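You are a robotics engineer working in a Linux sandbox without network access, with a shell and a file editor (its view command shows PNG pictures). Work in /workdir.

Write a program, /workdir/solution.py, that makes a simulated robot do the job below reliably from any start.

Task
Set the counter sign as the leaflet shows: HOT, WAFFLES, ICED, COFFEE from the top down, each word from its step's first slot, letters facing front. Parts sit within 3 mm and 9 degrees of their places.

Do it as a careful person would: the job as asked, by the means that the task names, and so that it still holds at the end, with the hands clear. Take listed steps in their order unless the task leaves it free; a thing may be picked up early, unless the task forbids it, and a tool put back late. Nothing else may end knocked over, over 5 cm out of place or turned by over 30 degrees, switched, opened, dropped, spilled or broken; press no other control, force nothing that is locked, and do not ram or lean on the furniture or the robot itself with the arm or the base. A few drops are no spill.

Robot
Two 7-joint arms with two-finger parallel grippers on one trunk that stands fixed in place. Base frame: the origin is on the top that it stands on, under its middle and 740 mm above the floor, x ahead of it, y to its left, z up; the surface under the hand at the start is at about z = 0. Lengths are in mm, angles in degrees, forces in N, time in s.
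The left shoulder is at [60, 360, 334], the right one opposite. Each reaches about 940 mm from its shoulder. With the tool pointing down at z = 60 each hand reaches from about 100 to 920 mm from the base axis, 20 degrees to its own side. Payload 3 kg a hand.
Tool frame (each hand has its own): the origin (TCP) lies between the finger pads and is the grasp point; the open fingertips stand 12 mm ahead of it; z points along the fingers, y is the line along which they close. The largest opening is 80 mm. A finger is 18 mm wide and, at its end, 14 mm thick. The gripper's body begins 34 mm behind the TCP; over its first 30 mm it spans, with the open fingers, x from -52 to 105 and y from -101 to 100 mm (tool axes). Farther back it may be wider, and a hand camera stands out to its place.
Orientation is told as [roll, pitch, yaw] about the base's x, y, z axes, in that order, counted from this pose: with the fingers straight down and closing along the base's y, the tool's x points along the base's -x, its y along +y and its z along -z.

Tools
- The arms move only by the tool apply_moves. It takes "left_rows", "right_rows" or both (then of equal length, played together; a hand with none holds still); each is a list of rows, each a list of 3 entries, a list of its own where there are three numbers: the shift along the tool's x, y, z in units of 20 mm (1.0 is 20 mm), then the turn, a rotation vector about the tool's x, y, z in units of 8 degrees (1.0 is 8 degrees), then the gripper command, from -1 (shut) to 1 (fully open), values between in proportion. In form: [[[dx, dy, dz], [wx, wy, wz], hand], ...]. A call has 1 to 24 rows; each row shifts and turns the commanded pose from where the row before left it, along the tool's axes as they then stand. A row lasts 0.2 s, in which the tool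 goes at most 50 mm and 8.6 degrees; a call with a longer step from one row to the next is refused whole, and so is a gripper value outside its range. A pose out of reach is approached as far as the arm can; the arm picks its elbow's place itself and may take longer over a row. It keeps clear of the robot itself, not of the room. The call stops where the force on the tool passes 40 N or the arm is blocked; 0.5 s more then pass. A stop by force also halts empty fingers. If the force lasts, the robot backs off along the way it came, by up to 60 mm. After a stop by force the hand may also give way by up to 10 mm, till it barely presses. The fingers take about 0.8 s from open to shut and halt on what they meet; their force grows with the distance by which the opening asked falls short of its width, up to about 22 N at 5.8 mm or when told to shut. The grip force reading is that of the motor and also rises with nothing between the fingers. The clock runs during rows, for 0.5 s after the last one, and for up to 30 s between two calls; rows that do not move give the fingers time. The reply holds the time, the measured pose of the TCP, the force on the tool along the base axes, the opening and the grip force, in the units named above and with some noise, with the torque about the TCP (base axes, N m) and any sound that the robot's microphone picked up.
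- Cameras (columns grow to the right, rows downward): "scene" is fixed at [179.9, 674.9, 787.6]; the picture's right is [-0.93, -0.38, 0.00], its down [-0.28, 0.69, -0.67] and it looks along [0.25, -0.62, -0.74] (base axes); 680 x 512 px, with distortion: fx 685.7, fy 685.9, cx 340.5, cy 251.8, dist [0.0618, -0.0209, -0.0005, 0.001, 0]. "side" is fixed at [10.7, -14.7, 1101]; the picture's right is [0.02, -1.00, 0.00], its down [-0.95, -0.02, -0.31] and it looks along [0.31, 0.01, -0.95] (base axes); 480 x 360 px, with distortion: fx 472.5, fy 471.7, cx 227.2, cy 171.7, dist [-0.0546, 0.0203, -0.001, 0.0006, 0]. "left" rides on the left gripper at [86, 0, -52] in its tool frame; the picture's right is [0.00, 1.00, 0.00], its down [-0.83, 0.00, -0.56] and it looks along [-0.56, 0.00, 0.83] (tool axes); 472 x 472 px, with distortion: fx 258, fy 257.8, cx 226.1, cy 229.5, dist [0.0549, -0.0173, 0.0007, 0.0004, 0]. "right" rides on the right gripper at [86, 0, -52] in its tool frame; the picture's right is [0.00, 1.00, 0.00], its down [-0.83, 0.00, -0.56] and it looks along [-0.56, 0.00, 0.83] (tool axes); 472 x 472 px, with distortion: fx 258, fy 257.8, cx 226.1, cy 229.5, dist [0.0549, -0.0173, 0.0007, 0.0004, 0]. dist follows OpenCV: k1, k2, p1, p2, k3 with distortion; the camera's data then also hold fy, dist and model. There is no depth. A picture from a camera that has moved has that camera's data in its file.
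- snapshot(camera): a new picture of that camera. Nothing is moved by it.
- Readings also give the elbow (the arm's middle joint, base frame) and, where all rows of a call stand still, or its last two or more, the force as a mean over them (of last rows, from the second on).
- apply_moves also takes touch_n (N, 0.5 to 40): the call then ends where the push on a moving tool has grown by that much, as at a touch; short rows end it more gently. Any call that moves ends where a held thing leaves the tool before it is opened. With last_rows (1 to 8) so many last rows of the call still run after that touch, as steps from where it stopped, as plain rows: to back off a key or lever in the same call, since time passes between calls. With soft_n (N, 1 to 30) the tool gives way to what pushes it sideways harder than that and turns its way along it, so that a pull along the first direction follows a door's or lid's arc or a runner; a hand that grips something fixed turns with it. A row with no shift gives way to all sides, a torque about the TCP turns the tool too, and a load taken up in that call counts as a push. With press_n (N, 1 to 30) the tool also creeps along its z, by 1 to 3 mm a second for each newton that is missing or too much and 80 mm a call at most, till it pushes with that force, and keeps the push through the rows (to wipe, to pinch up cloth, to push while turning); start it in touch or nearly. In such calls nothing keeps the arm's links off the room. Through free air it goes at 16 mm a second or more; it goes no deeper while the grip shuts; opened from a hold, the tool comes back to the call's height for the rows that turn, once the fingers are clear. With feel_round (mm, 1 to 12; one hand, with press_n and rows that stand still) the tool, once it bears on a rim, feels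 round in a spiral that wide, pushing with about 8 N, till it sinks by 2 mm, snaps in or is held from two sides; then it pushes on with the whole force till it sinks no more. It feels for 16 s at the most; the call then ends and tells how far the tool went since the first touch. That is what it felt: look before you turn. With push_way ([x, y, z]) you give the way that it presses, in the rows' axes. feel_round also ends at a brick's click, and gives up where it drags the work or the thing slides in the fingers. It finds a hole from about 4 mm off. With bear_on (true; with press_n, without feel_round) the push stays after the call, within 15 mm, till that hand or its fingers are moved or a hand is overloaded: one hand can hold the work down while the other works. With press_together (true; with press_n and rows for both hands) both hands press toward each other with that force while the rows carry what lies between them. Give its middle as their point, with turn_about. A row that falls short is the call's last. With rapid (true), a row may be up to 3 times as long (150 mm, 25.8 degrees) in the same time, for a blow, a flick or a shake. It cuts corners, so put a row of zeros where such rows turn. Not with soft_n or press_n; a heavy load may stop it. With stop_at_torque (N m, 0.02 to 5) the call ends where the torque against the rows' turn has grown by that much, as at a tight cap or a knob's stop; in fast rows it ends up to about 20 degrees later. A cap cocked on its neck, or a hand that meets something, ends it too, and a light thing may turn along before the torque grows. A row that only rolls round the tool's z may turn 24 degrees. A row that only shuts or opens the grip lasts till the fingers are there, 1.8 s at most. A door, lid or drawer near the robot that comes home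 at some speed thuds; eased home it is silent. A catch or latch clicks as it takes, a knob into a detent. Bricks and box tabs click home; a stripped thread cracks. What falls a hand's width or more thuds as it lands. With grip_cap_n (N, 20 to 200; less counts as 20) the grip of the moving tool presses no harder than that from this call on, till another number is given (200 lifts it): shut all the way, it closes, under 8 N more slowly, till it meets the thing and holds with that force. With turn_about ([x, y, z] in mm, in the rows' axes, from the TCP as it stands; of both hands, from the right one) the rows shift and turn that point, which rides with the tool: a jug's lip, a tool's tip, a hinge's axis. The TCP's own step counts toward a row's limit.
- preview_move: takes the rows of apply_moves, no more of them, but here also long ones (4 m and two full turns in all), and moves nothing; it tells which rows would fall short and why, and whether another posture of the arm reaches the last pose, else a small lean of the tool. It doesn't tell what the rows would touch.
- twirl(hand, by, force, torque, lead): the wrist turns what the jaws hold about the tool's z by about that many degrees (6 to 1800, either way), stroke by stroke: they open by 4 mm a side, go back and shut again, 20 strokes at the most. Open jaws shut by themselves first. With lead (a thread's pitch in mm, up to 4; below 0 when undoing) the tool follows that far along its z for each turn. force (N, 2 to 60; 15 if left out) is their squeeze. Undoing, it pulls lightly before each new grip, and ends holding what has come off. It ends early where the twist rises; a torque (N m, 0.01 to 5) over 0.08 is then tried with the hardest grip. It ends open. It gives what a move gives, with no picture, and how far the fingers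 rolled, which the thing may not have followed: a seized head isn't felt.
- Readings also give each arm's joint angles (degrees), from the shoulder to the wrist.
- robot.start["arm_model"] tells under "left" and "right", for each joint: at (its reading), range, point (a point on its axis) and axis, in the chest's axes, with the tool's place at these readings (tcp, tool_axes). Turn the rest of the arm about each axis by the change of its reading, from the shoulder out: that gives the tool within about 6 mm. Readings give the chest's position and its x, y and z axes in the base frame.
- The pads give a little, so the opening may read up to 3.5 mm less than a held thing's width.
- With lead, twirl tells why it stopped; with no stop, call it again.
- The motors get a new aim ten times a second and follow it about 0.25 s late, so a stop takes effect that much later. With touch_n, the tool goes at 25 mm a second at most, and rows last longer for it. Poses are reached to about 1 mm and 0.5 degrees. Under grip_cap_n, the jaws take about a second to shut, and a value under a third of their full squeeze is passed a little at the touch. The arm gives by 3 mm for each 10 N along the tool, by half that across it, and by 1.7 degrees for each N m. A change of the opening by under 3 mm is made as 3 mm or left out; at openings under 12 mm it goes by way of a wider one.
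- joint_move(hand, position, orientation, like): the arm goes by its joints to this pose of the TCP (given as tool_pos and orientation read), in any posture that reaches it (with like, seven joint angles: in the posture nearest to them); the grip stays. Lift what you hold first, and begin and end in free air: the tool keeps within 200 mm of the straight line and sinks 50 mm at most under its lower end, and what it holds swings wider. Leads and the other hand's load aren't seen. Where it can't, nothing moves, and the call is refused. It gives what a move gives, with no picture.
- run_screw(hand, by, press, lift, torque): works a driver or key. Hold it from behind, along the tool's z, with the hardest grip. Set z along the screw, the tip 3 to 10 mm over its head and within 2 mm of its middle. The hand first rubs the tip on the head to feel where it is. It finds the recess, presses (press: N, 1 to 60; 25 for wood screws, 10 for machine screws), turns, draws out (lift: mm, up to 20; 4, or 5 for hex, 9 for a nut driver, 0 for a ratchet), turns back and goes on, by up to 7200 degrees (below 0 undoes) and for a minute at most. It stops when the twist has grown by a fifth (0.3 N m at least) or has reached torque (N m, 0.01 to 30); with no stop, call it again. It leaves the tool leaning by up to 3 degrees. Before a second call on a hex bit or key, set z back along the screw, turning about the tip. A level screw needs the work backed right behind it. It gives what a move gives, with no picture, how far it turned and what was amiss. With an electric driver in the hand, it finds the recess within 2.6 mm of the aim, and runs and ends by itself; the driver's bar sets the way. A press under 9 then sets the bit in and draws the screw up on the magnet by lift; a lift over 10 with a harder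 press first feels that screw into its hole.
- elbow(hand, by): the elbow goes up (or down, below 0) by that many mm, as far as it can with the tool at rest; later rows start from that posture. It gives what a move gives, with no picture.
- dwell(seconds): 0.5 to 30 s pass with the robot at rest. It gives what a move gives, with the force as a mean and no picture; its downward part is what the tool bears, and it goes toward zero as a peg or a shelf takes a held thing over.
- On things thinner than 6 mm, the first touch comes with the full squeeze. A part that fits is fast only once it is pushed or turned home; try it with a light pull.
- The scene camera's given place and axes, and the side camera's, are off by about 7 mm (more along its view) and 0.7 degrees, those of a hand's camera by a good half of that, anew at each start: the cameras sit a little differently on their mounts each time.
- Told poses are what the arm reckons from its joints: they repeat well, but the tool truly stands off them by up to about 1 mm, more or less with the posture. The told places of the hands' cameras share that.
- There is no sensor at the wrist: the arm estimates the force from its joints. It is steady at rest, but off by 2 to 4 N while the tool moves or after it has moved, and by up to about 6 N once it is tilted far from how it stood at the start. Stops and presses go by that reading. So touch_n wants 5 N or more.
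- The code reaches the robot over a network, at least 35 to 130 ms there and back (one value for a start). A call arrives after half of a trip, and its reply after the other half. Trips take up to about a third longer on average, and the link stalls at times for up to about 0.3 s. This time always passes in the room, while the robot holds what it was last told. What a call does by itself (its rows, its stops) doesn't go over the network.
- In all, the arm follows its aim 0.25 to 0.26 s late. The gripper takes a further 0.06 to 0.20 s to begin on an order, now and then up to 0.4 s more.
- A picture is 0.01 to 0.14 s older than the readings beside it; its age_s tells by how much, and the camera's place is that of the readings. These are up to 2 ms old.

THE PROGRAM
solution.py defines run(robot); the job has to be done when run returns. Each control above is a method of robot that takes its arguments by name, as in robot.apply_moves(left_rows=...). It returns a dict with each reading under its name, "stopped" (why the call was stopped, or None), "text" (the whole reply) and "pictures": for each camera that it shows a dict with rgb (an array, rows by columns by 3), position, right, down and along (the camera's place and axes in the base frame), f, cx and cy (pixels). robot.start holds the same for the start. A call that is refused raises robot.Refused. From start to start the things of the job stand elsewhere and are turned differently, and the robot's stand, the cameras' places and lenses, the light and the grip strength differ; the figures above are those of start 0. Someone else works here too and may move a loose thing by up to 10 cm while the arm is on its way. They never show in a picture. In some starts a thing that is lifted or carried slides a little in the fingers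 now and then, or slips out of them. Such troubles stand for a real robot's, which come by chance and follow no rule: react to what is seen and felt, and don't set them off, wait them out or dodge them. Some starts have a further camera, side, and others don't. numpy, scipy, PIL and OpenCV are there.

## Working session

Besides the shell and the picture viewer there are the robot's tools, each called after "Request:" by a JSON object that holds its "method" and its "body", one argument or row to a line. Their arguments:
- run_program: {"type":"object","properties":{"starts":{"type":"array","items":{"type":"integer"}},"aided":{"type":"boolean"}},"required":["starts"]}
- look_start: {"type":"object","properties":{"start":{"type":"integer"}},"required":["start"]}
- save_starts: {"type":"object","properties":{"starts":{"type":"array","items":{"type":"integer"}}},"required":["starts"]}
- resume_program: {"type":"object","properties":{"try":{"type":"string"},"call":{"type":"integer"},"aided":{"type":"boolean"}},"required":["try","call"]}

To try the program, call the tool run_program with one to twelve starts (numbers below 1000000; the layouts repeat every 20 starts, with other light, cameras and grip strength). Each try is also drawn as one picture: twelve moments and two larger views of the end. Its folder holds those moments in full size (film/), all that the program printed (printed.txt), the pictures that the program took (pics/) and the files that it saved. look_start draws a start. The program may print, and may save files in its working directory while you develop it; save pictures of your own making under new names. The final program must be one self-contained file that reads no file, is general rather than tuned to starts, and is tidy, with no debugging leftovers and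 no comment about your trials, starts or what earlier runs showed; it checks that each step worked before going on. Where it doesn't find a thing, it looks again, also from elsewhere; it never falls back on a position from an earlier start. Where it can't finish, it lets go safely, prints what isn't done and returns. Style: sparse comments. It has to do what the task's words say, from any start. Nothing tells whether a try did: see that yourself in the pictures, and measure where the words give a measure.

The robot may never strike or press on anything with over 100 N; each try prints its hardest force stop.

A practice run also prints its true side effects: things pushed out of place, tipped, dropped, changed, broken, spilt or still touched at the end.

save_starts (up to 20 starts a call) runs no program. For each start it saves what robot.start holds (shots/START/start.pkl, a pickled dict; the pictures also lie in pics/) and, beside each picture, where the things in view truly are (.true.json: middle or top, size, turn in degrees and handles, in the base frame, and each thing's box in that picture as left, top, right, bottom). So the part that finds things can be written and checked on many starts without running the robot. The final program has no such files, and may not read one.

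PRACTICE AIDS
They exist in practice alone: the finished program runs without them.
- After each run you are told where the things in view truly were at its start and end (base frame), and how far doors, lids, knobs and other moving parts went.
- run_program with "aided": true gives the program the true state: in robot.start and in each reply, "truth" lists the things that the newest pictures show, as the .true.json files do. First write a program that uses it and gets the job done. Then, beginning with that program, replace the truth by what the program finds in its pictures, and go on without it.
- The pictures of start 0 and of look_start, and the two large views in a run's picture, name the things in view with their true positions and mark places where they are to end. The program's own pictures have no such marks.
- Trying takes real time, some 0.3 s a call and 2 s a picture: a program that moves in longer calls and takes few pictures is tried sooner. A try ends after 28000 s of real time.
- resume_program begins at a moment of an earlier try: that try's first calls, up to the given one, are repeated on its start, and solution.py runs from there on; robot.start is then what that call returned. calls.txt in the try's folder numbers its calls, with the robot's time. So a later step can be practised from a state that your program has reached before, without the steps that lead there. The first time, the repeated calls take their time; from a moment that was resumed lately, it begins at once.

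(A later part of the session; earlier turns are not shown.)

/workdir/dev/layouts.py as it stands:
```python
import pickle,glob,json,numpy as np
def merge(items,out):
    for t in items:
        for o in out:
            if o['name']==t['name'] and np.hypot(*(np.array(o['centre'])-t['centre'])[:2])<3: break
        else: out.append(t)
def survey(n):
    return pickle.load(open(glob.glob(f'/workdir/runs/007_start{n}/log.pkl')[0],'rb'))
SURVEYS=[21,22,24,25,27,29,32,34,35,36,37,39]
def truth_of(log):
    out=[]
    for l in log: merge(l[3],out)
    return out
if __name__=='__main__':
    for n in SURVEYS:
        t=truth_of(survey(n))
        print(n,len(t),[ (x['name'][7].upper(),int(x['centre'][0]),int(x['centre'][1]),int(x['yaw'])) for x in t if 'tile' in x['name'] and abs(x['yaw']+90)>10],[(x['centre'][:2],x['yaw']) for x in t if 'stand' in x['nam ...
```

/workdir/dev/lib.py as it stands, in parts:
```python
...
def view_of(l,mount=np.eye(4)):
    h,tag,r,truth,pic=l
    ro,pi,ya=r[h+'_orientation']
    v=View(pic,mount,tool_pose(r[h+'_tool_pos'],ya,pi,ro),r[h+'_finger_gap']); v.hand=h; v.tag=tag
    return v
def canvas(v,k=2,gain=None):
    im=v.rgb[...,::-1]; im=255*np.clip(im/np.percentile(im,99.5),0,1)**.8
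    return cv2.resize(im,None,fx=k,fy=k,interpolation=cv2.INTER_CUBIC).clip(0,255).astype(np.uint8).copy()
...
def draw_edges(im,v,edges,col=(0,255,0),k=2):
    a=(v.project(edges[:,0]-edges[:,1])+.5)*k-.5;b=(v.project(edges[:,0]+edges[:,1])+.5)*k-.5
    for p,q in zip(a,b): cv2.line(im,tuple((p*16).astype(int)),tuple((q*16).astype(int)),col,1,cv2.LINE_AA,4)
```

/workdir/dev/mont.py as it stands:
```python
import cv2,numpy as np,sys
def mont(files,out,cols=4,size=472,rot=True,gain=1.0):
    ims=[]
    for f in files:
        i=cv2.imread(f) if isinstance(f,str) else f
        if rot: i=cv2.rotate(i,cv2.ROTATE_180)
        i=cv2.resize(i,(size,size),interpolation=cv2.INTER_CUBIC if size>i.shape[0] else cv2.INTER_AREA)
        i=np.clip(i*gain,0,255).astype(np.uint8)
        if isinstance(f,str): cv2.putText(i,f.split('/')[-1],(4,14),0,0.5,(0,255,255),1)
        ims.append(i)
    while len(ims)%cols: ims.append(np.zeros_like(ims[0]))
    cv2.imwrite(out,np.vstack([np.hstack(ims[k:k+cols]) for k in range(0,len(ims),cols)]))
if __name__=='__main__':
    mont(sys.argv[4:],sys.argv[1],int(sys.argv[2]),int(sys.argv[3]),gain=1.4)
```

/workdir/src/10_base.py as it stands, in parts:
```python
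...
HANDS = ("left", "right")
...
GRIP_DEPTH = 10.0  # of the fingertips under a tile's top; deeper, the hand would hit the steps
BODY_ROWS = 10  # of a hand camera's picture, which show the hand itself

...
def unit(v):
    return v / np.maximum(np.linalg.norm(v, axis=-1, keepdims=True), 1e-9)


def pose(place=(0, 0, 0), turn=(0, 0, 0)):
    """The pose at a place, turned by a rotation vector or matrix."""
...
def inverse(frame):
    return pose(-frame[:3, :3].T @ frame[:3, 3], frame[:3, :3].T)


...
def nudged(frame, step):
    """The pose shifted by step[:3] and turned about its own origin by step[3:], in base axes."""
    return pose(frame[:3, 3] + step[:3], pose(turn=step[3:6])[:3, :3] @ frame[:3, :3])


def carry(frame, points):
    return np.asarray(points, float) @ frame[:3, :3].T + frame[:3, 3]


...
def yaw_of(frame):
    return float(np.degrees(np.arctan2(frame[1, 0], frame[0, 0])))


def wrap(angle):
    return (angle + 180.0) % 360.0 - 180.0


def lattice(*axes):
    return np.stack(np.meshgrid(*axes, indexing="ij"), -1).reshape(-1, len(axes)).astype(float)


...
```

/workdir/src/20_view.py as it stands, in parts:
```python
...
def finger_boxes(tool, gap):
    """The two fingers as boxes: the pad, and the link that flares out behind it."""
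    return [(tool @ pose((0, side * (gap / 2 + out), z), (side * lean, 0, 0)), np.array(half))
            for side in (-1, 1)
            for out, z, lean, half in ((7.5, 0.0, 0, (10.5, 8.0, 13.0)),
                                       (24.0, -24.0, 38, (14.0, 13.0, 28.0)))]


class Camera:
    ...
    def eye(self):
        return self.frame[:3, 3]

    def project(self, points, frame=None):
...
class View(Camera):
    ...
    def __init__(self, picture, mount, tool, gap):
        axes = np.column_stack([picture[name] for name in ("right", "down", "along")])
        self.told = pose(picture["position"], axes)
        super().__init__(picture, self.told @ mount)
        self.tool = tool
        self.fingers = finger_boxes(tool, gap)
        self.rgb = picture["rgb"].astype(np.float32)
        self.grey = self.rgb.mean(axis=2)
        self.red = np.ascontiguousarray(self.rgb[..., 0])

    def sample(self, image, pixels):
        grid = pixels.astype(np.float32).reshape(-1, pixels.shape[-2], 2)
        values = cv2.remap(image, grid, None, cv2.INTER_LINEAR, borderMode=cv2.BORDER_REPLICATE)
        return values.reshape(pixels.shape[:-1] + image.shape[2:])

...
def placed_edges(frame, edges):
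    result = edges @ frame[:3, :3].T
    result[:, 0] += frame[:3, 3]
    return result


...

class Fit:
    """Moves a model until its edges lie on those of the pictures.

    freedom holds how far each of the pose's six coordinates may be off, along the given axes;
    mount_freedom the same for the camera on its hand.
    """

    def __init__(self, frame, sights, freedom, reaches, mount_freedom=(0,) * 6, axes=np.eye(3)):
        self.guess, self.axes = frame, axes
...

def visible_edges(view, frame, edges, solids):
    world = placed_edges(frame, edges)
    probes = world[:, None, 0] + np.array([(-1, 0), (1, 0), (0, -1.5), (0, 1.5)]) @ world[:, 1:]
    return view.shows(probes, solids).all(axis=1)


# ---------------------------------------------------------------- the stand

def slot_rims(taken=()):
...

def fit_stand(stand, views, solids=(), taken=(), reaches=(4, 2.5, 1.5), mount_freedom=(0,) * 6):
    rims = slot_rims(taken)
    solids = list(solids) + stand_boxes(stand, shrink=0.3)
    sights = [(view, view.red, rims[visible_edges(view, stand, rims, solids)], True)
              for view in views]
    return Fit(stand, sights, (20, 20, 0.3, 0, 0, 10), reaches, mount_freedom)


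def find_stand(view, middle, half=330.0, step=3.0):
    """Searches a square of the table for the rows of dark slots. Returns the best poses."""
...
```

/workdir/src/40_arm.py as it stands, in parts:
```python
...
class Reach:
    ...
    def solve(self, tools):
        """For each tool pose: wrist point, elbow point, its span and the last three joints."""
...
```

View /workdir/view/a.png

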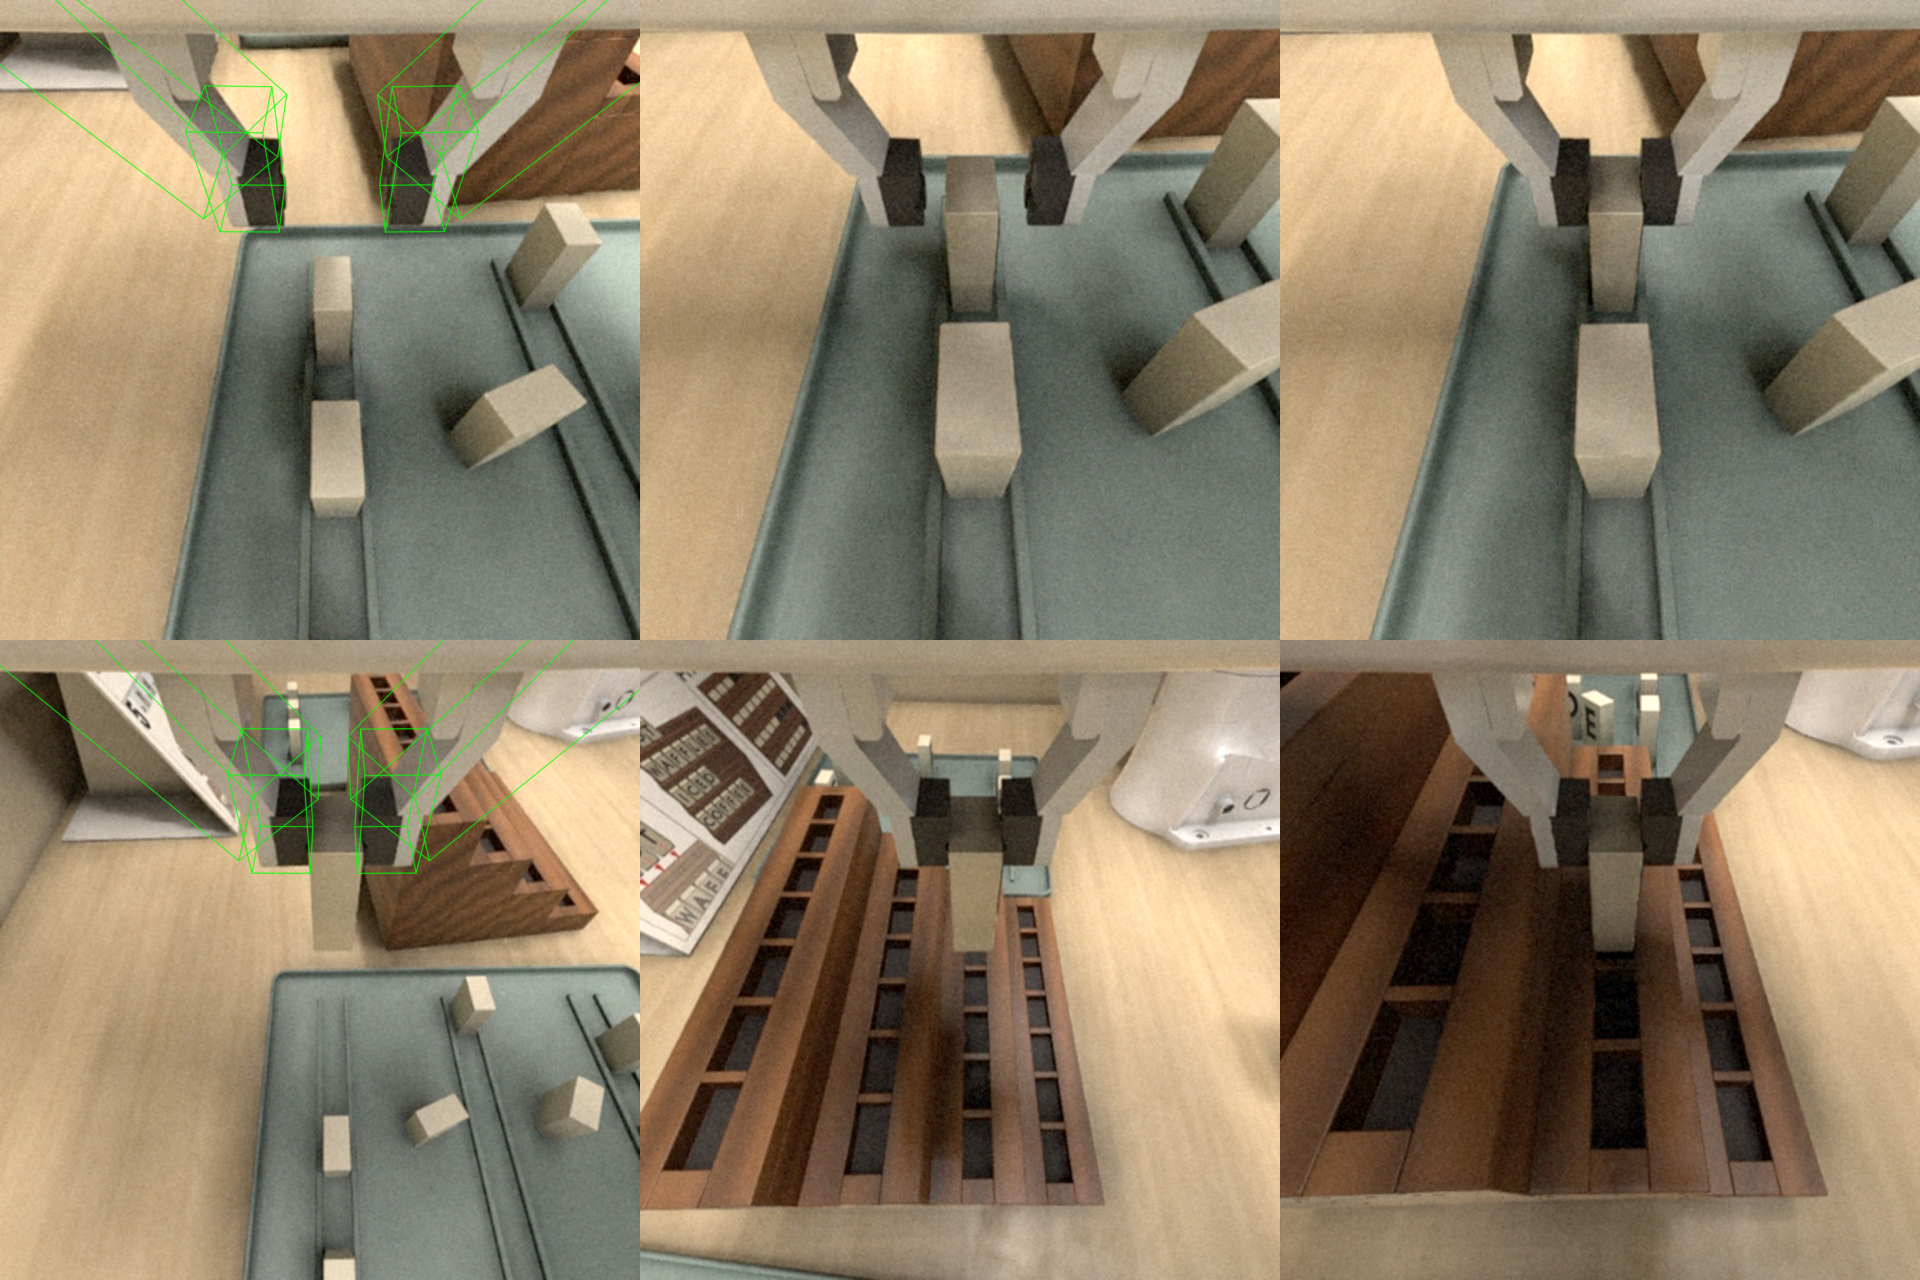

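View /workdir/view/b.png

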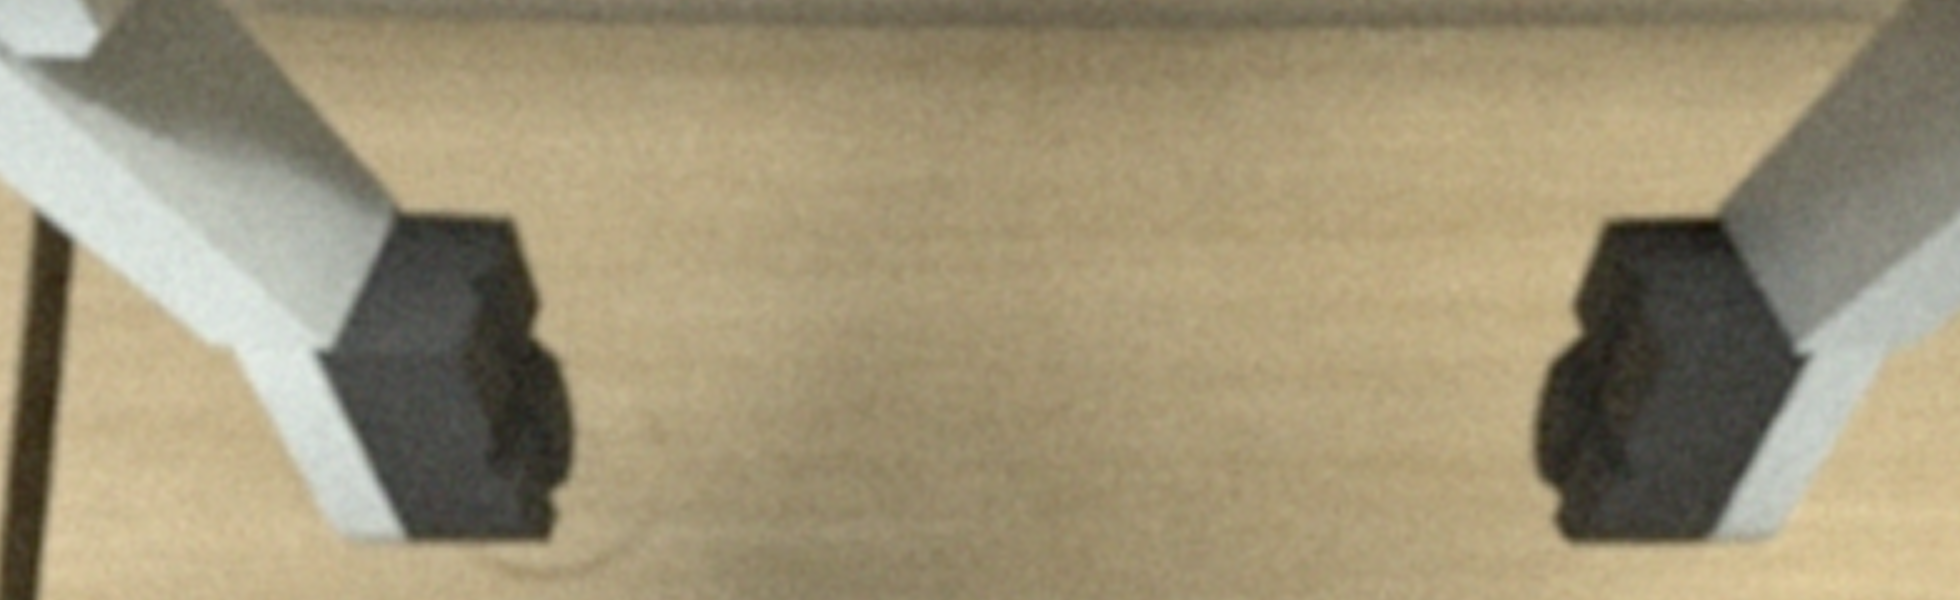

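```bash
cd /workdir; python3 - <<'E'
s=open('src/20_view.py').read()
a=s.index('class Fit:'); b=s.index('def visible_edges')
s=s[:a]+'''class Sight:
    """Edges to be found in one channel of a picture; fixed ones are not part of the model."""

    def __init__(self, view, image, edges, signed=True, fixed=False):
        self.view, self.image, self.edges = view, image, edges
        self.signed, self.fixed = signed, fixed

    def measure(self, frame, mount, reach):
        """Finds a pixel on each edge, its normal and its contrast."""
        edges = self.edges if self.fixed else placed_edges(frame, self.edges)
        middle, end, bright = (self.view.project(edges[:, 0] + by, self.view.frame @ mount)
                               for by in (0, edges[:, 1], edges[:, 2]))
        along = end - middle
        normal = unit(along[:, ::-1] * (1, -1))
        normal *= np.where(((bright - middle) * normal).sum(axis=1) < 0, -1, 1)[:, None]
        across = np.arange(-reach - 2, reach + 2.1, 0.5)
        lines = middle[:, None] + np.linspace(-1, 1, 9)[:, None] * along[:, None]
        pixels = lines[:, :, None] + across[:, None] * normal[:, None, None]
        profile = self.view.sample(self.image, pixels).mean(axis=1)
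        slope = ndimage.gaussian_filter1d(profile, 1.4, axis=1, order=1)
        slope = np.where(np.reshape(self.signed, (-1, 1)), slope, np.abs(slope))
        peak = (slope * np.exp(-0.4 * (across / reach) ** 2))[:, 4:-4].argmax(axis=1) + 4
        rows = np.arange(len(edges))
        before, top, after = (slope[rows, peak + i] for i in (-1, 0, 1))
        fine = np.clip(0.5 * (before - after) / np.minimum(before - 2 * top + after, -1e-6), -1, 1)
        self.pixels, self.normal = middle + (across[peak] + 0.5 * fine)[:, None] * normal, normal
        return 5 * top / (profile[rows, peak] + 8) * (top >= np.maximum(before, after) * 0.9)

    def misses(self, frame, mount):
        points = self.edges[:, 0] if self.fixed else carry(frame, self.edges[:, 0])
        pixels = self.view.project(points, self.view.frame @ mount)
        return ((pixels - self.pixels) * self.normal).sum(axis=1)


class Fit:
    """Moves a model, and if allowed the camera's mount, until the edges match the pictures.

    freedom tells how far the six coordinates of a pose may be off, along the given axes.
    """

    def __init__(self, frame, sights, freedom, reaches, mount_freedom=(0,) * 6, axes=np.eye(3)):
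        self.guess, self.axes = frame, axes
        self.sights = [sight for sight in sights if len(sight.edges)]
        spread = np.r_[freedom, mount_freedom].astype(float)
        self.step, self.error = np.zeros(12), spread.copy()
        self.agree = np.zeros(0, bool)
        for reach in reaches if self.sights else ():
            contrast = np.concatenate([sight.measure(*self._poses(self.step), reach)
                                       for sight in self.sights])
            trust = np.clip(contrast / 0.12 - 0.25, 0, 1)
            for _ in range(3):
                self._improve(spread, trust, reach)
            self.agree = (np.abs(self._misses(self.step)) < 0.9) & (trust > 0.25)
        self.count = int(self.agree.sum())
        self.share = self.count / max(len(self.agree), 1)
        self.frame, self.mount = self._poses(self.step)

    def _improve(self, spread, trust, reach):
        free = np.flatnonzero(spread)
        misses = self._misses(self.step)
        slopes = np.stack([self._misses(self.step + 0.01 * np.eye(12)[i]) - misses
                           for i in free], axis=1) / 0.01
        weight = trust / (1 + (misses / (0.5 * reach)) ** 2) ** 2 / EDGE_NOISE ** 2
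        normal = slopes.T @ (slopes * weight[:, None]) + np.diag(spread[free] ** -2)
        pull = slopes.T @ (misses * weight) + self.step[free] / spread[free] ** 2
        self.step[free] -= np.linalg.solve(normal, pull)
        self.error[free] = np.sqrt(np.diag(np.linalg.inv(normal)))

    def _poses(self, step):
        motion = np.r_[self.axes @ step[:3], self.axes @ step[3:6]]
        return nudged(self.guess, motion), pose(step[6:9], step[9:])

    def _misses(self, step):
        frame, mount = self._poses(step)
        return np.concatenate([sight.misses(frame, mount) for sight in self.sights])


'''+s[b:]
s=s.replace('''    sights = [(view, view.red, rims[visible_edges(view, stand, rims, solids)], True)
              for view in views]
''','''    sights = [Sight(view, view.red, rims[visible_edges(view, stand, rims, solids)])
              for view in views]
''')
s=s.replace("self.tool = tool\n","self.tool, self.gap = tool, gap\n")
s=s.replace('''            for out, z, lean, half in ((7.5, 0.0, 0, (10.5, 8.0, 13.0)),
                                       (24.0, -24.0, 38, (14.0, 13.0, 28.0)))]''','''            for out, z, lean, half in ((7.0, 3.0, 0, (9.5, 7.5, 10.0)),
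                                       (17.0, -20.0, 22, (11.5, 9.5, 19.0)))]''')
open('src/20_view.py','w').write(s)
s=open('src/10_base.py').read()
s=s.replace("BODY_ROWS = 10  # of a hand camera's picture, which show the hand itself","BODY_ROWS = 25  # of a hand camera's picture, which show the hand itself\nEDGE_NOISE = 0.3  # pixels")
open('src/10_base.py','w').write(s)
E
cd dev; cat > t_pad.py <<'E'
from lib import *
cal=pickle.load(open('calib.pkl','rb'))
def pad_edges(gap,p):
    xn,zt,zr,yb,xf=p
    out=[]
    for s in(-1,1):
        y=gap/2
        out+=[((xn,s*(y+4.5),zt),(0,2.5,0),(0,0,1)),((-xf,s*(y+4.5),zr),(0,2.5,0),(-1,0,0)),
              ((xn,s*(y+yb),7.5),(0,0,3.5),(0,s,0)),((xn,s*(y+yb),0),(0,0,3.5),(0,s,0))]
    return np.array(out,float)
P=[]
for (n,h),(st,m) in cal.items():
    if (n,h)==(27,'left'): continue
    v=view_of([l for l in survey(n) if l[0]==h and l[1]=='a'][0],m)
    p=np.array([8.75,12.4,-6,8.5,8.75])
    for reach in(7,4,2):
        s=Sight(v,v.grey,placed_edges(v.tool,pad_edges(80,p)),True,True)
        c=s.measure(None,np.eye(4),reach)
        def res(q):
            s.edges=placed_edges(v.tool,pad_edges(80,[8.75,*q[:3],8.75]))+np.array([[1],[0],[0]])*(v.tool[:3,1]*q[3])
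            return s.misses(None,np.eye(4))
        r=least_squares(res,[*p[1:4],0]); p[1:4]=r.x[:3]
    print(n,h,r.x,r.fun.round(1),c.round(1)); P.append(r.x)
P=np.array(P);print(P.mean(0),np.median(P,0),P.std(0))
E
python3 t_pad.py
```

```text
21 left [ 9.34 -6.01  9.56 -0.77] [-1.   0.8  0.1 -0.1  1.  -0.8  0.1 -0.1] [1.  1.  0.9 1.4 1.1 1.4 0.7 1. ]
21 right [11.83 -4.76 10.45 -0.18] [-1.5 -1.5 -0.   0.   1.5  1.5  0.2 -0.1] [1.2 1.1 1.  1.  1.  1.4 1.  1.2]
22 left [ 9.44 -5.99  9.85 -0.11] [-0.5  0.6  0.1 -0.1  0.5 -0.6 -0.   0. ] [1.1 1.3 0.8 1.1 1.1 1.4 0.7 1.2]
22 right [13.79 -4.5  10.11  0.91] [ 0.6 -0.6  0.1 -0.1 -0.6  0.6 -0.1  0.1] [ 0.1  0.9  0.   0.  -0.   1.2  0.   0. ]
24 left [ 9.52 -5.64  9.54 -0.08] [-0.  -0.1  0.1 -0.1  0.   0.1  0.1 -0.1] [1.  1.6 0.9 1.5 1.  1.3 0.9 1.1]
24 right [10.49 -7.35  8.35  0.94] [-1.1 -0.4  0.1 -0.1  1.2  0.4 -0.1  0.1] [0.  0.8 0.  0.  0.6 1.9 0.  0. ]
25 left [ 9.34 -5.72  9.13  0.18] [ 0.2 -0.3  0.1 -0.1 -0.2  0.3  0.  -0. ] [1.  1.2 0.7 1.3 1.5 1.5 0.7 1.1]
25 right [10.35 -5.93  9.72 -0.82] [-1.  -0.8 -0.1  0.1  1.   0.8  0.1 -0.1] [1.  1.3 0.  0.  1.2 0.9 0.  0. ]
27 right [ 8.86 -5.94  8.95 -1.  ] [-0.3  0.8 -0.1  0.1  0.3 -0.8  0.1 -0.1] [0.8 0.8 0.  0.  1.1 1.1 0.  0. ]
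29 left [ 9.03 -5.84  9.15 -0.17] [-1.4  1.3  0.1 -0.1  1.4 -1.3  0.  -0. ] [0.9 1.  0.7 1.  0.7 1.1 0.5 0.9]
29 right [14.93 -6.75  8.85 -0.78] [-1.  -0.9  0.2 -0.2  1.   1.   0.1 -0.1] [1.  0.8 0.7 1.1 0.4 1.2 0.  0.9]
32 left [ 7.87 -6.96  8.84 -0.41] [-1.3  1.1  0.1 -0.1  1.3 -1.1  0.1 -0.1] [1.2 1.2 0.7 1.3 0.9 1.1 0.5 1.1]
32 right [ 8.97 -6.34  9.6  -0.93] [ 1.6 -1.3 -0.1  0.1 -1.6  1.4  0.1 -0.1] [0.7 1.  0.  0.  1.2 1.1 0.  0. ]
34 left [ 9.29 -5.55  9.54  0.6 ] [ 0.7 -0.7  0.1 -0.1 -0.7  0.7  0.1 -0.1] [0.8 1.  0.5 0.7 0.9 0.8 0.7 0. ]
34 right [12.79 -6.02  9.23  0.94] [ 1.4  0.6  0.1 -0.1 -1.4 -0.6 -0.1  0.1] [ 0.2  0.9  0.   0.  -0.   0.2  0.   0. ]
35 left [ 9.41 -5.65  9.18  0.59] [-0.1 -0.   0.1 -0.   0.1  0.   0.1 -0.1] [1.1 1.4 0.9 0.  1.2 1.4 0.8 1.3]
35 right [13.19 -7.02  8.88 -0.58] [-1.1 -0.2  0.1 -0.1  1.1  0.2  0.1 -0.1] [0.  1.  0.6 1.2 0.  1.1 0.6 0.9]
36 left [ 9.1  -6.02  9.38 -0.64] [-0.6  0.7  0.2 -0.2  0.6 -0.7  0.1 -0.1] [0.8 0.7 0.  1.1 0.8 0.8 0.5 0.7]
36 right [10.97 -4.86 10.52  0.33] [-0.5  0.6  0.1 -0.1  0.5 -0.6  0.1 -0.1] [0.8 0.5 0.8 0.9 0.7 0.1 0.9 1.2]
37 left [10.39 -4.73  9.65 -0.03] [ 1.2 -1.1  0.  -0.  -1.2  1.1  0.1 -0.1] [0.8 1.2 0.7 1.  0.8 0.8 0.8 0.9]
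37 right [12.22 -4.36  9.52  0.47] [-2.5  0.2  0.1 -0.1  2.5 -0.2 -2.6  2.4] [ 0.   0.9  0.   0.   0.   1.7  0.  -0. ]
39 left [10.27 -5.    9.65 -0.42] [-0.5  0.3  0.1 -0.1  0.5 -0.3  0.1 -0.1] [0.9 1.3 0.8 1.2 1.1 0.9 0.8 1. ]
39 right [10.94 -4.48 10.13  0.94] [-0.7  0.4  0.1 -0.1  0.7 -0.4 -0.1  0.1] [0.7 0.6 0.  0.  0.7 1.1 0.  0. ]
[10.54 -5.71  9.47 -0.04] [10.27 -5.84  9.54 -0.11] [1.77 0.83 0.52 0.64]
```

```bash
cd /workdir; python3 - <<'E'
s=open('src/20_view.py').read()
s=s.replace('''# ---------------------------------------------------------------- the stand
''','''def pad_sight(view):
    """The outline of the black finger pads, which ties the camera to the tool."""
    edges = []
    for side in (-1, 1):
        middle, border = side * (view.gap / 2 + 4.5), side * (view.gap / 2 + PAD_THICKNESS)
        edges += [((PAD_HALF, middle, PAD_FRONT), (0, 2.5, 0), (0, 0, 1)),
                  ((-PAD_HALF, middle, PAD_BACK), (0, 2.5, 0), (-1, 0, 0)),
                  ((PAD_HALF, border, 5.0), (0, 0, 3.0), (0, side, 0)),
                  ((PAD_HALF, border, -1.5), (0, 0, 3.0), (0, side, 0))]
    return Sight(view, view.grey, placed_edges(view.tool, np.array(edges * 3, float)), fixed=True)


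def mount_from_pads(views):
    """How the camera is off its told place, from pictures with open fingers."""
    shifts = lattice(np.arange(-12, 12.1, 0.75), np.arange(-12, 12.1, 0.75), np.arange(-22, 23, 2))
    score = 0
    for view in views:
        edges = pad_sight(view).edges[:8]
        probes = edges[:, None, 0] + np.array([(a, b) for b in (-1.7, 1.7) for a in (-1, 1)]) @ edges[:, 1:]
        pixels = view.project(probes.reshape(1, -1, 3) - (shifts @ view.told[:3, :3].T)[:, None], view.told)
        shade = view.sample(np.log(cv2.blur(view.grey, (3, 3)) + 8), pixels).reshape(-1, 8, 2, 2)
        score = score + np.clip(shade[:, :, 1] - shade[:, :, 0], -0.5, 0.8).sum(axis=(1, 2))
    mount = pose(shifts[score.argmax()])
    for view in views:
        view.frame = view.told @ mount
    sights = [pad_sight(view) for view in views]
    return mount @ Fit(np.eye(4), sights, (0,) * 6, (4, 2.5, 1.5), (3, 3, 5, 0, 0, 1)).mount


# ---------------------------------------------------------------- the stand
''')
s=s.replace('''def fit_stand(stand, views, solids=(), taken=(), reaches=(4, 2.5, 1.5), mount_freedom=(0,) * 6):''','''def fit_stand(stand, views, solids=(), taken=(), reaches=(4, 2.5, 1.5), calibrate=False):''')
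s=s.replace('''    return Fit(stand, sights, (20, 20, 0.3, 0, 0, 10), reaches, mount_freedom)''','''    if calibrate:
        sights += [pad_sight(view) for view in views]
    return Fit(stand, sights, (20, 20, 1, 0, 0, 10), reaches,
               np.array([2, 2, 2, 0.4, 0.4, 0.4]) * calibrate)''')
open('src/20_view.py','w').write(s)
s=open('src/10_base.py').read()
s=s.replace("BODY_ROWS","PAD_HALF, PAD_FRONT, PAD_BACK, PAD_THICKNESS = 8.75, 9.4, -5.8, 9.45\nBODY_ROWS")
open('src/10_base.py','w').write(s)
E
cd dev; cat > t_stand.py <<'E'
from lib import *
res={};R=[];E=[]
for n in SURVEYS:
    log=survey(n); st=[t for t in truth_of(log) if 'stand' in t['name']][0]
    for h in HANDS:
        t=time.time()
        ms=[mount_from_pads([view_of(l)]) for l in log if l[0]==h]
        t=time.time()-t
        m=mount_from_pads([view_of(l) for l in log if l[0]==h and l[1] in 'ad'])
        vs=[view_of(l,m) for l in log if l[0]==h and l[1] in 'def']
        r=find_stand(vs[0],(350,0))[0]
        f=fit_stand(r[1],vs,reaches=(6,4,2.5,1.5),calibrate=True)
        f2=fit_stand(r[1],vs,reaches=(6,4,2.5,1.5))
        mm=m@f.mount
        pm=np.mean([s.misses(f.frame,f.mount)[:8] for s in f.sights[3:]],0); R.append(pm)
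        print(n,h,'%.0f'%r[0],'worst single %.1f'%max(np.linalg.norm((x-m)[:3,3]) for x in ms),f.frame[:3,3]-[*st['centre'][:2],0],f2.frame[:3,3]-[*st['centre'][:2],0],'%.1f'%wrap(yaw_of(f.frame)-st['yaw']),'mount',f.step[6:],'share %.2f %.2f'%(f.share,f2.share),'%.1fs'%t)
        res[n,h]=(f.frame,mm);E.append(np.r_[f.frame[:3,3]-[*st['centre'][:2],0],f.step[6:]])
print(np.median(R,0));print(np.mean(E,0),np.std(E,0))
pickle.dump(res,open('/workdir/dev/calib.pkl','wb'))
E
python3 t_stand.py
```

```text
21 left 22 worst single 1.4 [ 0.82 -0.66 -0.44] [ 1.79  0.18 -0.87] -0.2 mount [-1.16 -0.59  0.45 -0.35  0.12  0.02] share 0.93 0.67 1.4s
21 right 20 worst single 2.9 [-1.98 -0.31 -0.79] [-1.9  -0.21  1.36] 0.1 mount [-0.37  0.39  0.73  0.38  0.1   0.15] share 0.86 0.74 1.1s
22 left 21 worst single 0.7 [-0.37  0.27 -0.81] [-0.14  0.33 -0.27] -0.5 mount [-0.01  0.17  0.32  0.07  0.03  0.3 ] share 0.96 0.99 1.0s
22 right 22 worst single 2.7 [-1.38  0.96  1.33] [0.72 2.41 0.18] -0.4 mount [-1.08 -0.01 -0.98  0.22  0.66 -0.22] share 0.90 0.65 0.9s
24 left 22 worst single 0.3 [-0.13 -0.36  0.23] [-0.15 -0.51  0.18] -0.1 mount [ 0.02  0.02 -0.26  0.04  0.02 -0.06] share 0.98 1.00 0.9s
24 right 21 worst single 2.8 [0.65 0.57 0.66] [ 2.99 -0.14  1.17] 0.0 mount [-0.89 -0.89 -0.12 -0.23  0.58 -0.4 ] share 0.87 0.53 1.1s
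25 left 22 worst single 1.0 [ 0.56 -0.39 -0.14] [-0.22  0.04  0.21] -0.0 mount [-1.07  0.47  0.39  0.07  0.36 -0.18] share 0.94 0.86 1.3s
25 right 22 worst single 3.3 [-0.29 -2.18  0.13] [-1.92 -2.7  -0.07] 0.5 mount [-1.74 -1.05 -0.14 -0.45  0.25 -0.68] share 0.88 0.64 1.2s
27 left 22 worst single 0.7 [ 0.44  0.61 -0.22] [-0.22  1.06 -1.07] 0.3 mount [ 0.2   0.05  0.51 -0.26 -0.01 -0.13] share 0.97 0.72 1.1s
27 right 22 worst single 2.9 [ 0.24 -0.75 -0.08] [ 0.07 -0.9  -0.6 ] 0.4 mount [-0.28  0.33  0.11 -0.05  0.08 -0.23] share 0.88 0.95 1.1s
29 left 21 worst single 0.9 [ 0.63 -0.23  0.61] [ 0.4  -0.16  0.04] 0.3 mount [-0.19  0.15 -0.03 -0.07  0.12  0.  ] share 0.94 0.98 0.9s
29 right 22 worst single 3.3 [ 1.05 -0.49  0.21] [ 0.66 -1.77 -1.  ] 1.2 mount [-1.99 -0.24  0.47 -0.61  0.41 -0.92] share 0.92 0.50 0.9s
32 left 22 worst single 1.2 [ 0.4  -0.76 -1.36] [ 1.38  0.9  -2.7 ] -0.8 mount [ 0.49 -0.48  0.96 -0.54 -0.18  0.66] share 0.91 0.53 0.9s
32 right 21 worst single 3.8 [-0.59 -1.67  0.51] [-0.96 -0.09 -1.28] 0.0 mount [-1.13  0.12 -0.    0.01 -0.1  -0.19] share 0.88 0.73 1.1s
34 left 22 worst single 1.2 [-0.08  0.09 -0.36] [-0.5   0.37 -1.39] 0.3 mount [ 0.26 -0.35  0.85 -0.36 -0.04 -0.05] share 0.95 0.62 1.1s
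34 right 21 worst single 2.5 [0.15 1.5  0.09] [ 0.34 -0.54  0.17] 0.3 mount [-0.97 -0.67  0.79 -0.5   0.58 -0.13] share 0.88 0.44 1.2s
35 left 21 worst single 1.0 [ 0.3   0.64 -0.1 ] [-1.61  1.86 -0.52] 0.1 mount [-0.65 -0.27  0.55 -0.34  0.43 -0.26] share 0.96 0.62 1.3s
35 right 22 worst single 2.9 [ 1.24 -1.69 -0.  ] [ 0.55 -1.4  -0.49] 0.9 mount [-0.53  1.14 -1.27  0.32  0.09 -0.34] share 0.90 0.82 1.0s
36 left 22 worst single 1.0 [-0.46 -0.21 -0.33] [ 0.12  0.   -0.  ] 0.3 mount [ 0.13  0.15  0.09  0.05 -0.17  0.13] share 0.97 0.92 1.0s
36 right 22 worst single 3.1 [-1.56  0.84  1.83] [-1.93  1.31  2.26] 0.2 mount [ 0.4  -0.38 -1.44  0.09 -0.24  0.21] share 0.89 0.70 1.1s
37 left 22 worst single 1.1 [ 0.09 -0.67  0.54] [ 1.38 -1.99  1.01] 0.2 mount [ 0.7  -0.15  0.11  0.18 -0.4  -0.01] share 0.93 0.68 1.1s
37 right 22 worst single 3.7 [-1.21  2.16 -0.46] [-0.11  2.37  1.1 ] -0.9 mount [ 0.67 -0.55  0.78  0.06 -0.    0.68] share 0.84 0.65 1.3s
39 left 22 worst single 0.4 [ 0.19 -0.72  0.46] [-0.34  0.1   0.4 ] -0.0 mount [-0.57 -0.86  0.2  -0.4   0.25 -0.04] share 1.00 0.66 1.3s
39 right 20 worst single 3.1 [ 0.94  0.87 -0.56] [0.27 1.52 0.84] -0.9 mount [ 1.55 -0.7   0.26  0.11 -0.21  1.05] share 0.88 0.55 1.0s
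[ 0.09  0.11 -0.   -0.    0.05  0.25  0.05 -0.1 ]
[-0.01 -0.11  0.04 -0.34 -0.18  0.14 -0.11  0.11 -0.03] [0.83 1.   0.68 0.82 0.5  0.62 0.28 0.27 0.41]
```

```bash
cd /workdir/dev; python3 - <<'E'
from lib import *
cal=pickle.load(open('calib.pkl','rb'))
rows=[]
for n,h,tag in[(37,'right','f'),(37,'right','d'),(22,'right','c'),(37,'left','f')]:
    v=view_of([l for l in survey(n) if l[0]==h and l[1]==tag][0],cal[n,h][1]); im=canvas(v,4)
    draw_edges(im,v,pad_sight(v).edges,k=4)
    rows.append(cv2.rotate(im[1200:1650],cv2.ROTATE_180))
cv2.imwrite('../view/b.png',np.vstack(rows))
E
```

```text
(no output)
```

View /workdir/view/b.png

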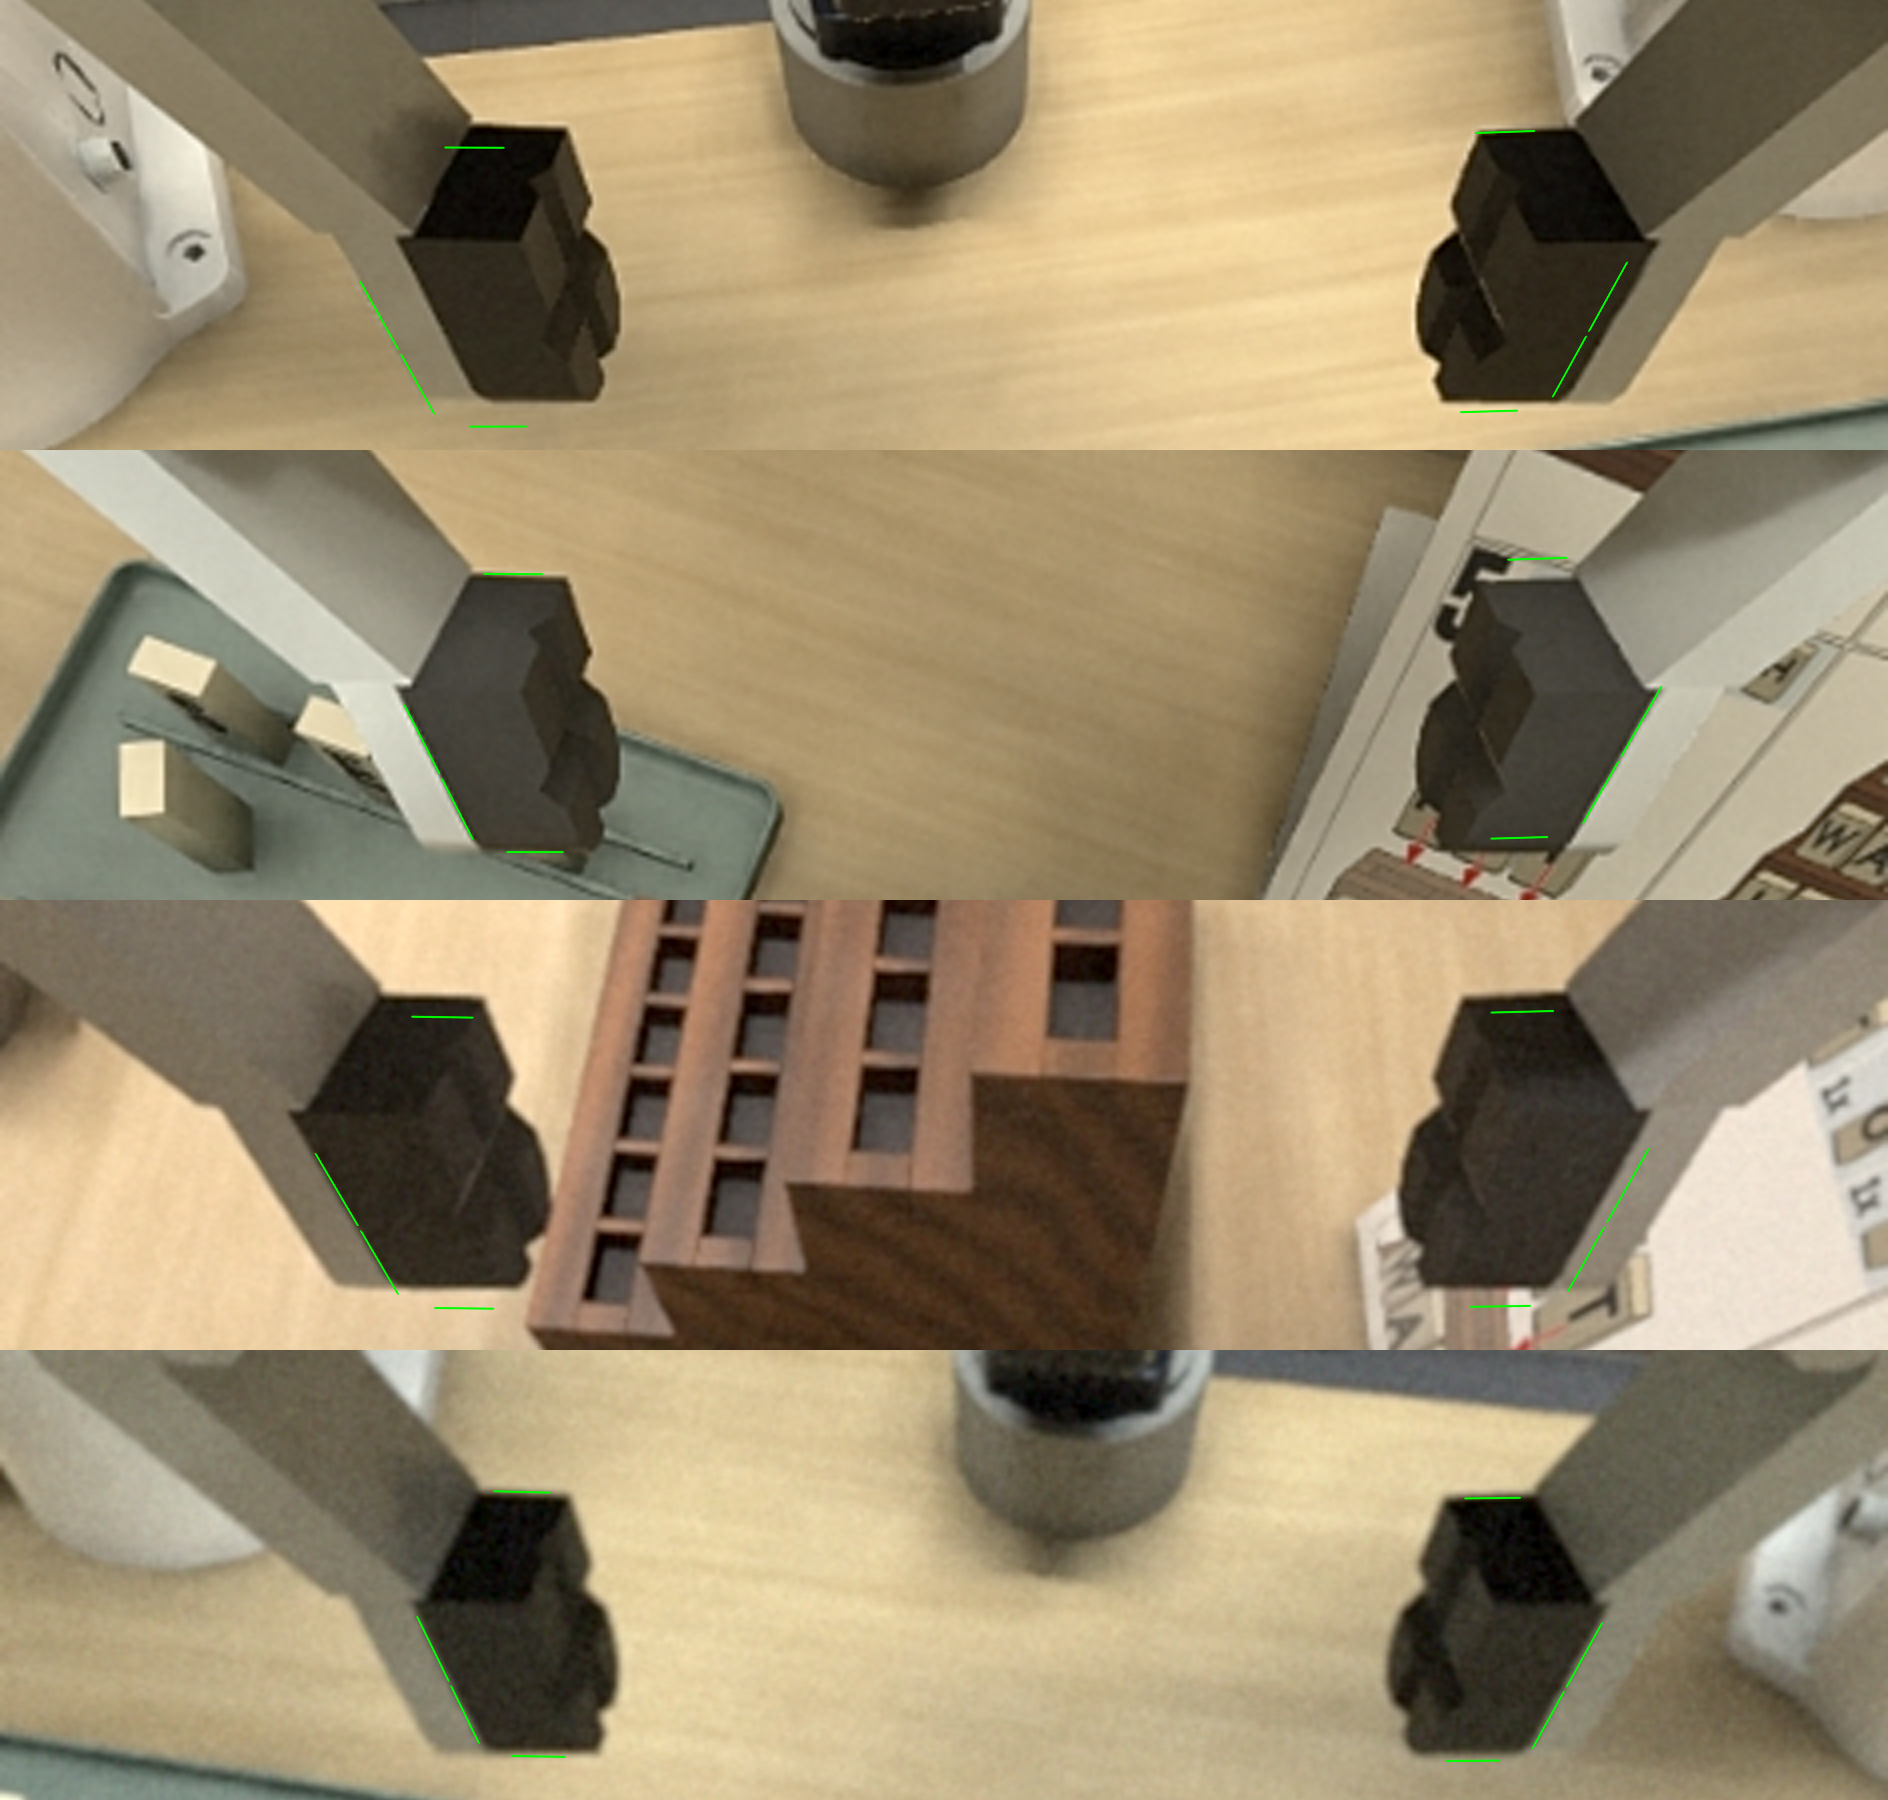

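```bash
cd /workdir/dev; python3 - <<'E'
from lib import *
for l in survey(37):
    v=view_of(l); m=inverse(v.tool)@v.told
    print(l[0],l[1],m[:3,3],Rotation.from_matrix(m[:3,:3]).as_euler('xyz',degrees=True),l[2]['time'],l[4]['age_s'])
for n in range(5):
    s=pickle.load(open(f'../shots/{n}/start.pkl','rb'))
    for h in HANDS:
        v=view_of((h,'',s,0,s['pictures'][h])); m=inverse(v.tool)@v.told
        print(n,h,m[:3,3],Rotation.from_matrix(m[:3,:3]).as_euler('xyz',degrees=True),v.focal,v.centre,v.size)
E
```

```text
left a [ 86.47  -0.17 -51.37] [-34.16   0.03  89.98] 2.6 0.099
left b [ 86.59  -0.3  -51.51] [-34.14  -0.01  89.95] 5.1 0.099
left c [ 85.93  -0.52 -51.3 ] [-34.25  -0.09  89.89] 7.3 0.107
right a [ 87.86   1.39 -52.82] [-34.1    0.04  89.93] 10.4 0.113
right b [ 86.86   1.94 -53.04] [-34.22   0.03  90.  ] 12.0 0.122
right c [ 85.29   1.33 -53.58] [-34.22   0.1   90.01] 14.2 0.11
left d [ 86.42   0.31 -51.17] [-34.18  -0.04  90.  ] 19.0 0.118
left e [ 86.08  -0.34 -51.45] [-34.24  -0.09  89.98] 21.6 0.097
left f [ 85.87   0.12 -51.64] [-34.27  -0.04  89.94] 25.1 0.125
left g [ 86.7   -0.62 -51.7 ] [-34.24  -0.1   90.01] 30.3 0.103
right d [ 87.44   1.87 -53.01] [-34.15  -0.02  89.98] 37.5 0.099
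right e [ 85.15   1.16 -53.48] [-34.18   0.04  90.  ] 40.7 0.119
right f [ 85.28  -1.07 -53.49] [-34.31   0.02  90.08] 43.3 0.114
right g [ 85.91   1.71 -53.15] [-34.11   0.18  90.02] 48.8 0.111
0 left [ 86.3   0.1 -51.4] [-34.22  -0.05  90.02] [258.  257.8] [226.1 229.5] [472 472]
0 right [ 85.9   -1.36 -53.1 ] [-34.12  -0.08  90.  ] [258.  257.8] [226.1 229.5] [472 472]
1 left [ 86.11   0.3  -51.65] [-34.18  -0.05  89.97] [258.  257.8] [226.1 229.5] [472 472]
1 right [ 85.1  -1.1 -53. ] [-34.21  -0.05  89.99] [258.  257.8] [226.1 229.5] [472 472]
2 left [ 86.6  -0.3 -51.7] [-34.22  -0.13  89.96] [258.  257.8] [226.1 229.5] [472 472]
2 right [ 87.89  -0.05 -52.65] [-34.23  -0.1   89.92] [258.  257.8] [226.1 229.5] [472 472]
3 left [ 86.4  -0.4 -51.7] [-34.18  -0.02  89.89] [258.  257.8] [226.1 229.5] [472 472]
3 right [ 87.9    0.45 -52.9 ] [-34.17  -0.07  89.99] [258.  257.8] [226.1 229.5] [472 472]
4 left [ 86.    0.2 -51.6] [-34.27   0.02  90.03] [258.  257.8] [226.1 229.5] [472 472]
4 right [ 85.2  -1.1 -52.9] [-34.3    0.03  90.  ] [258.  257.8] [226.1 229.5] [472 472]
```

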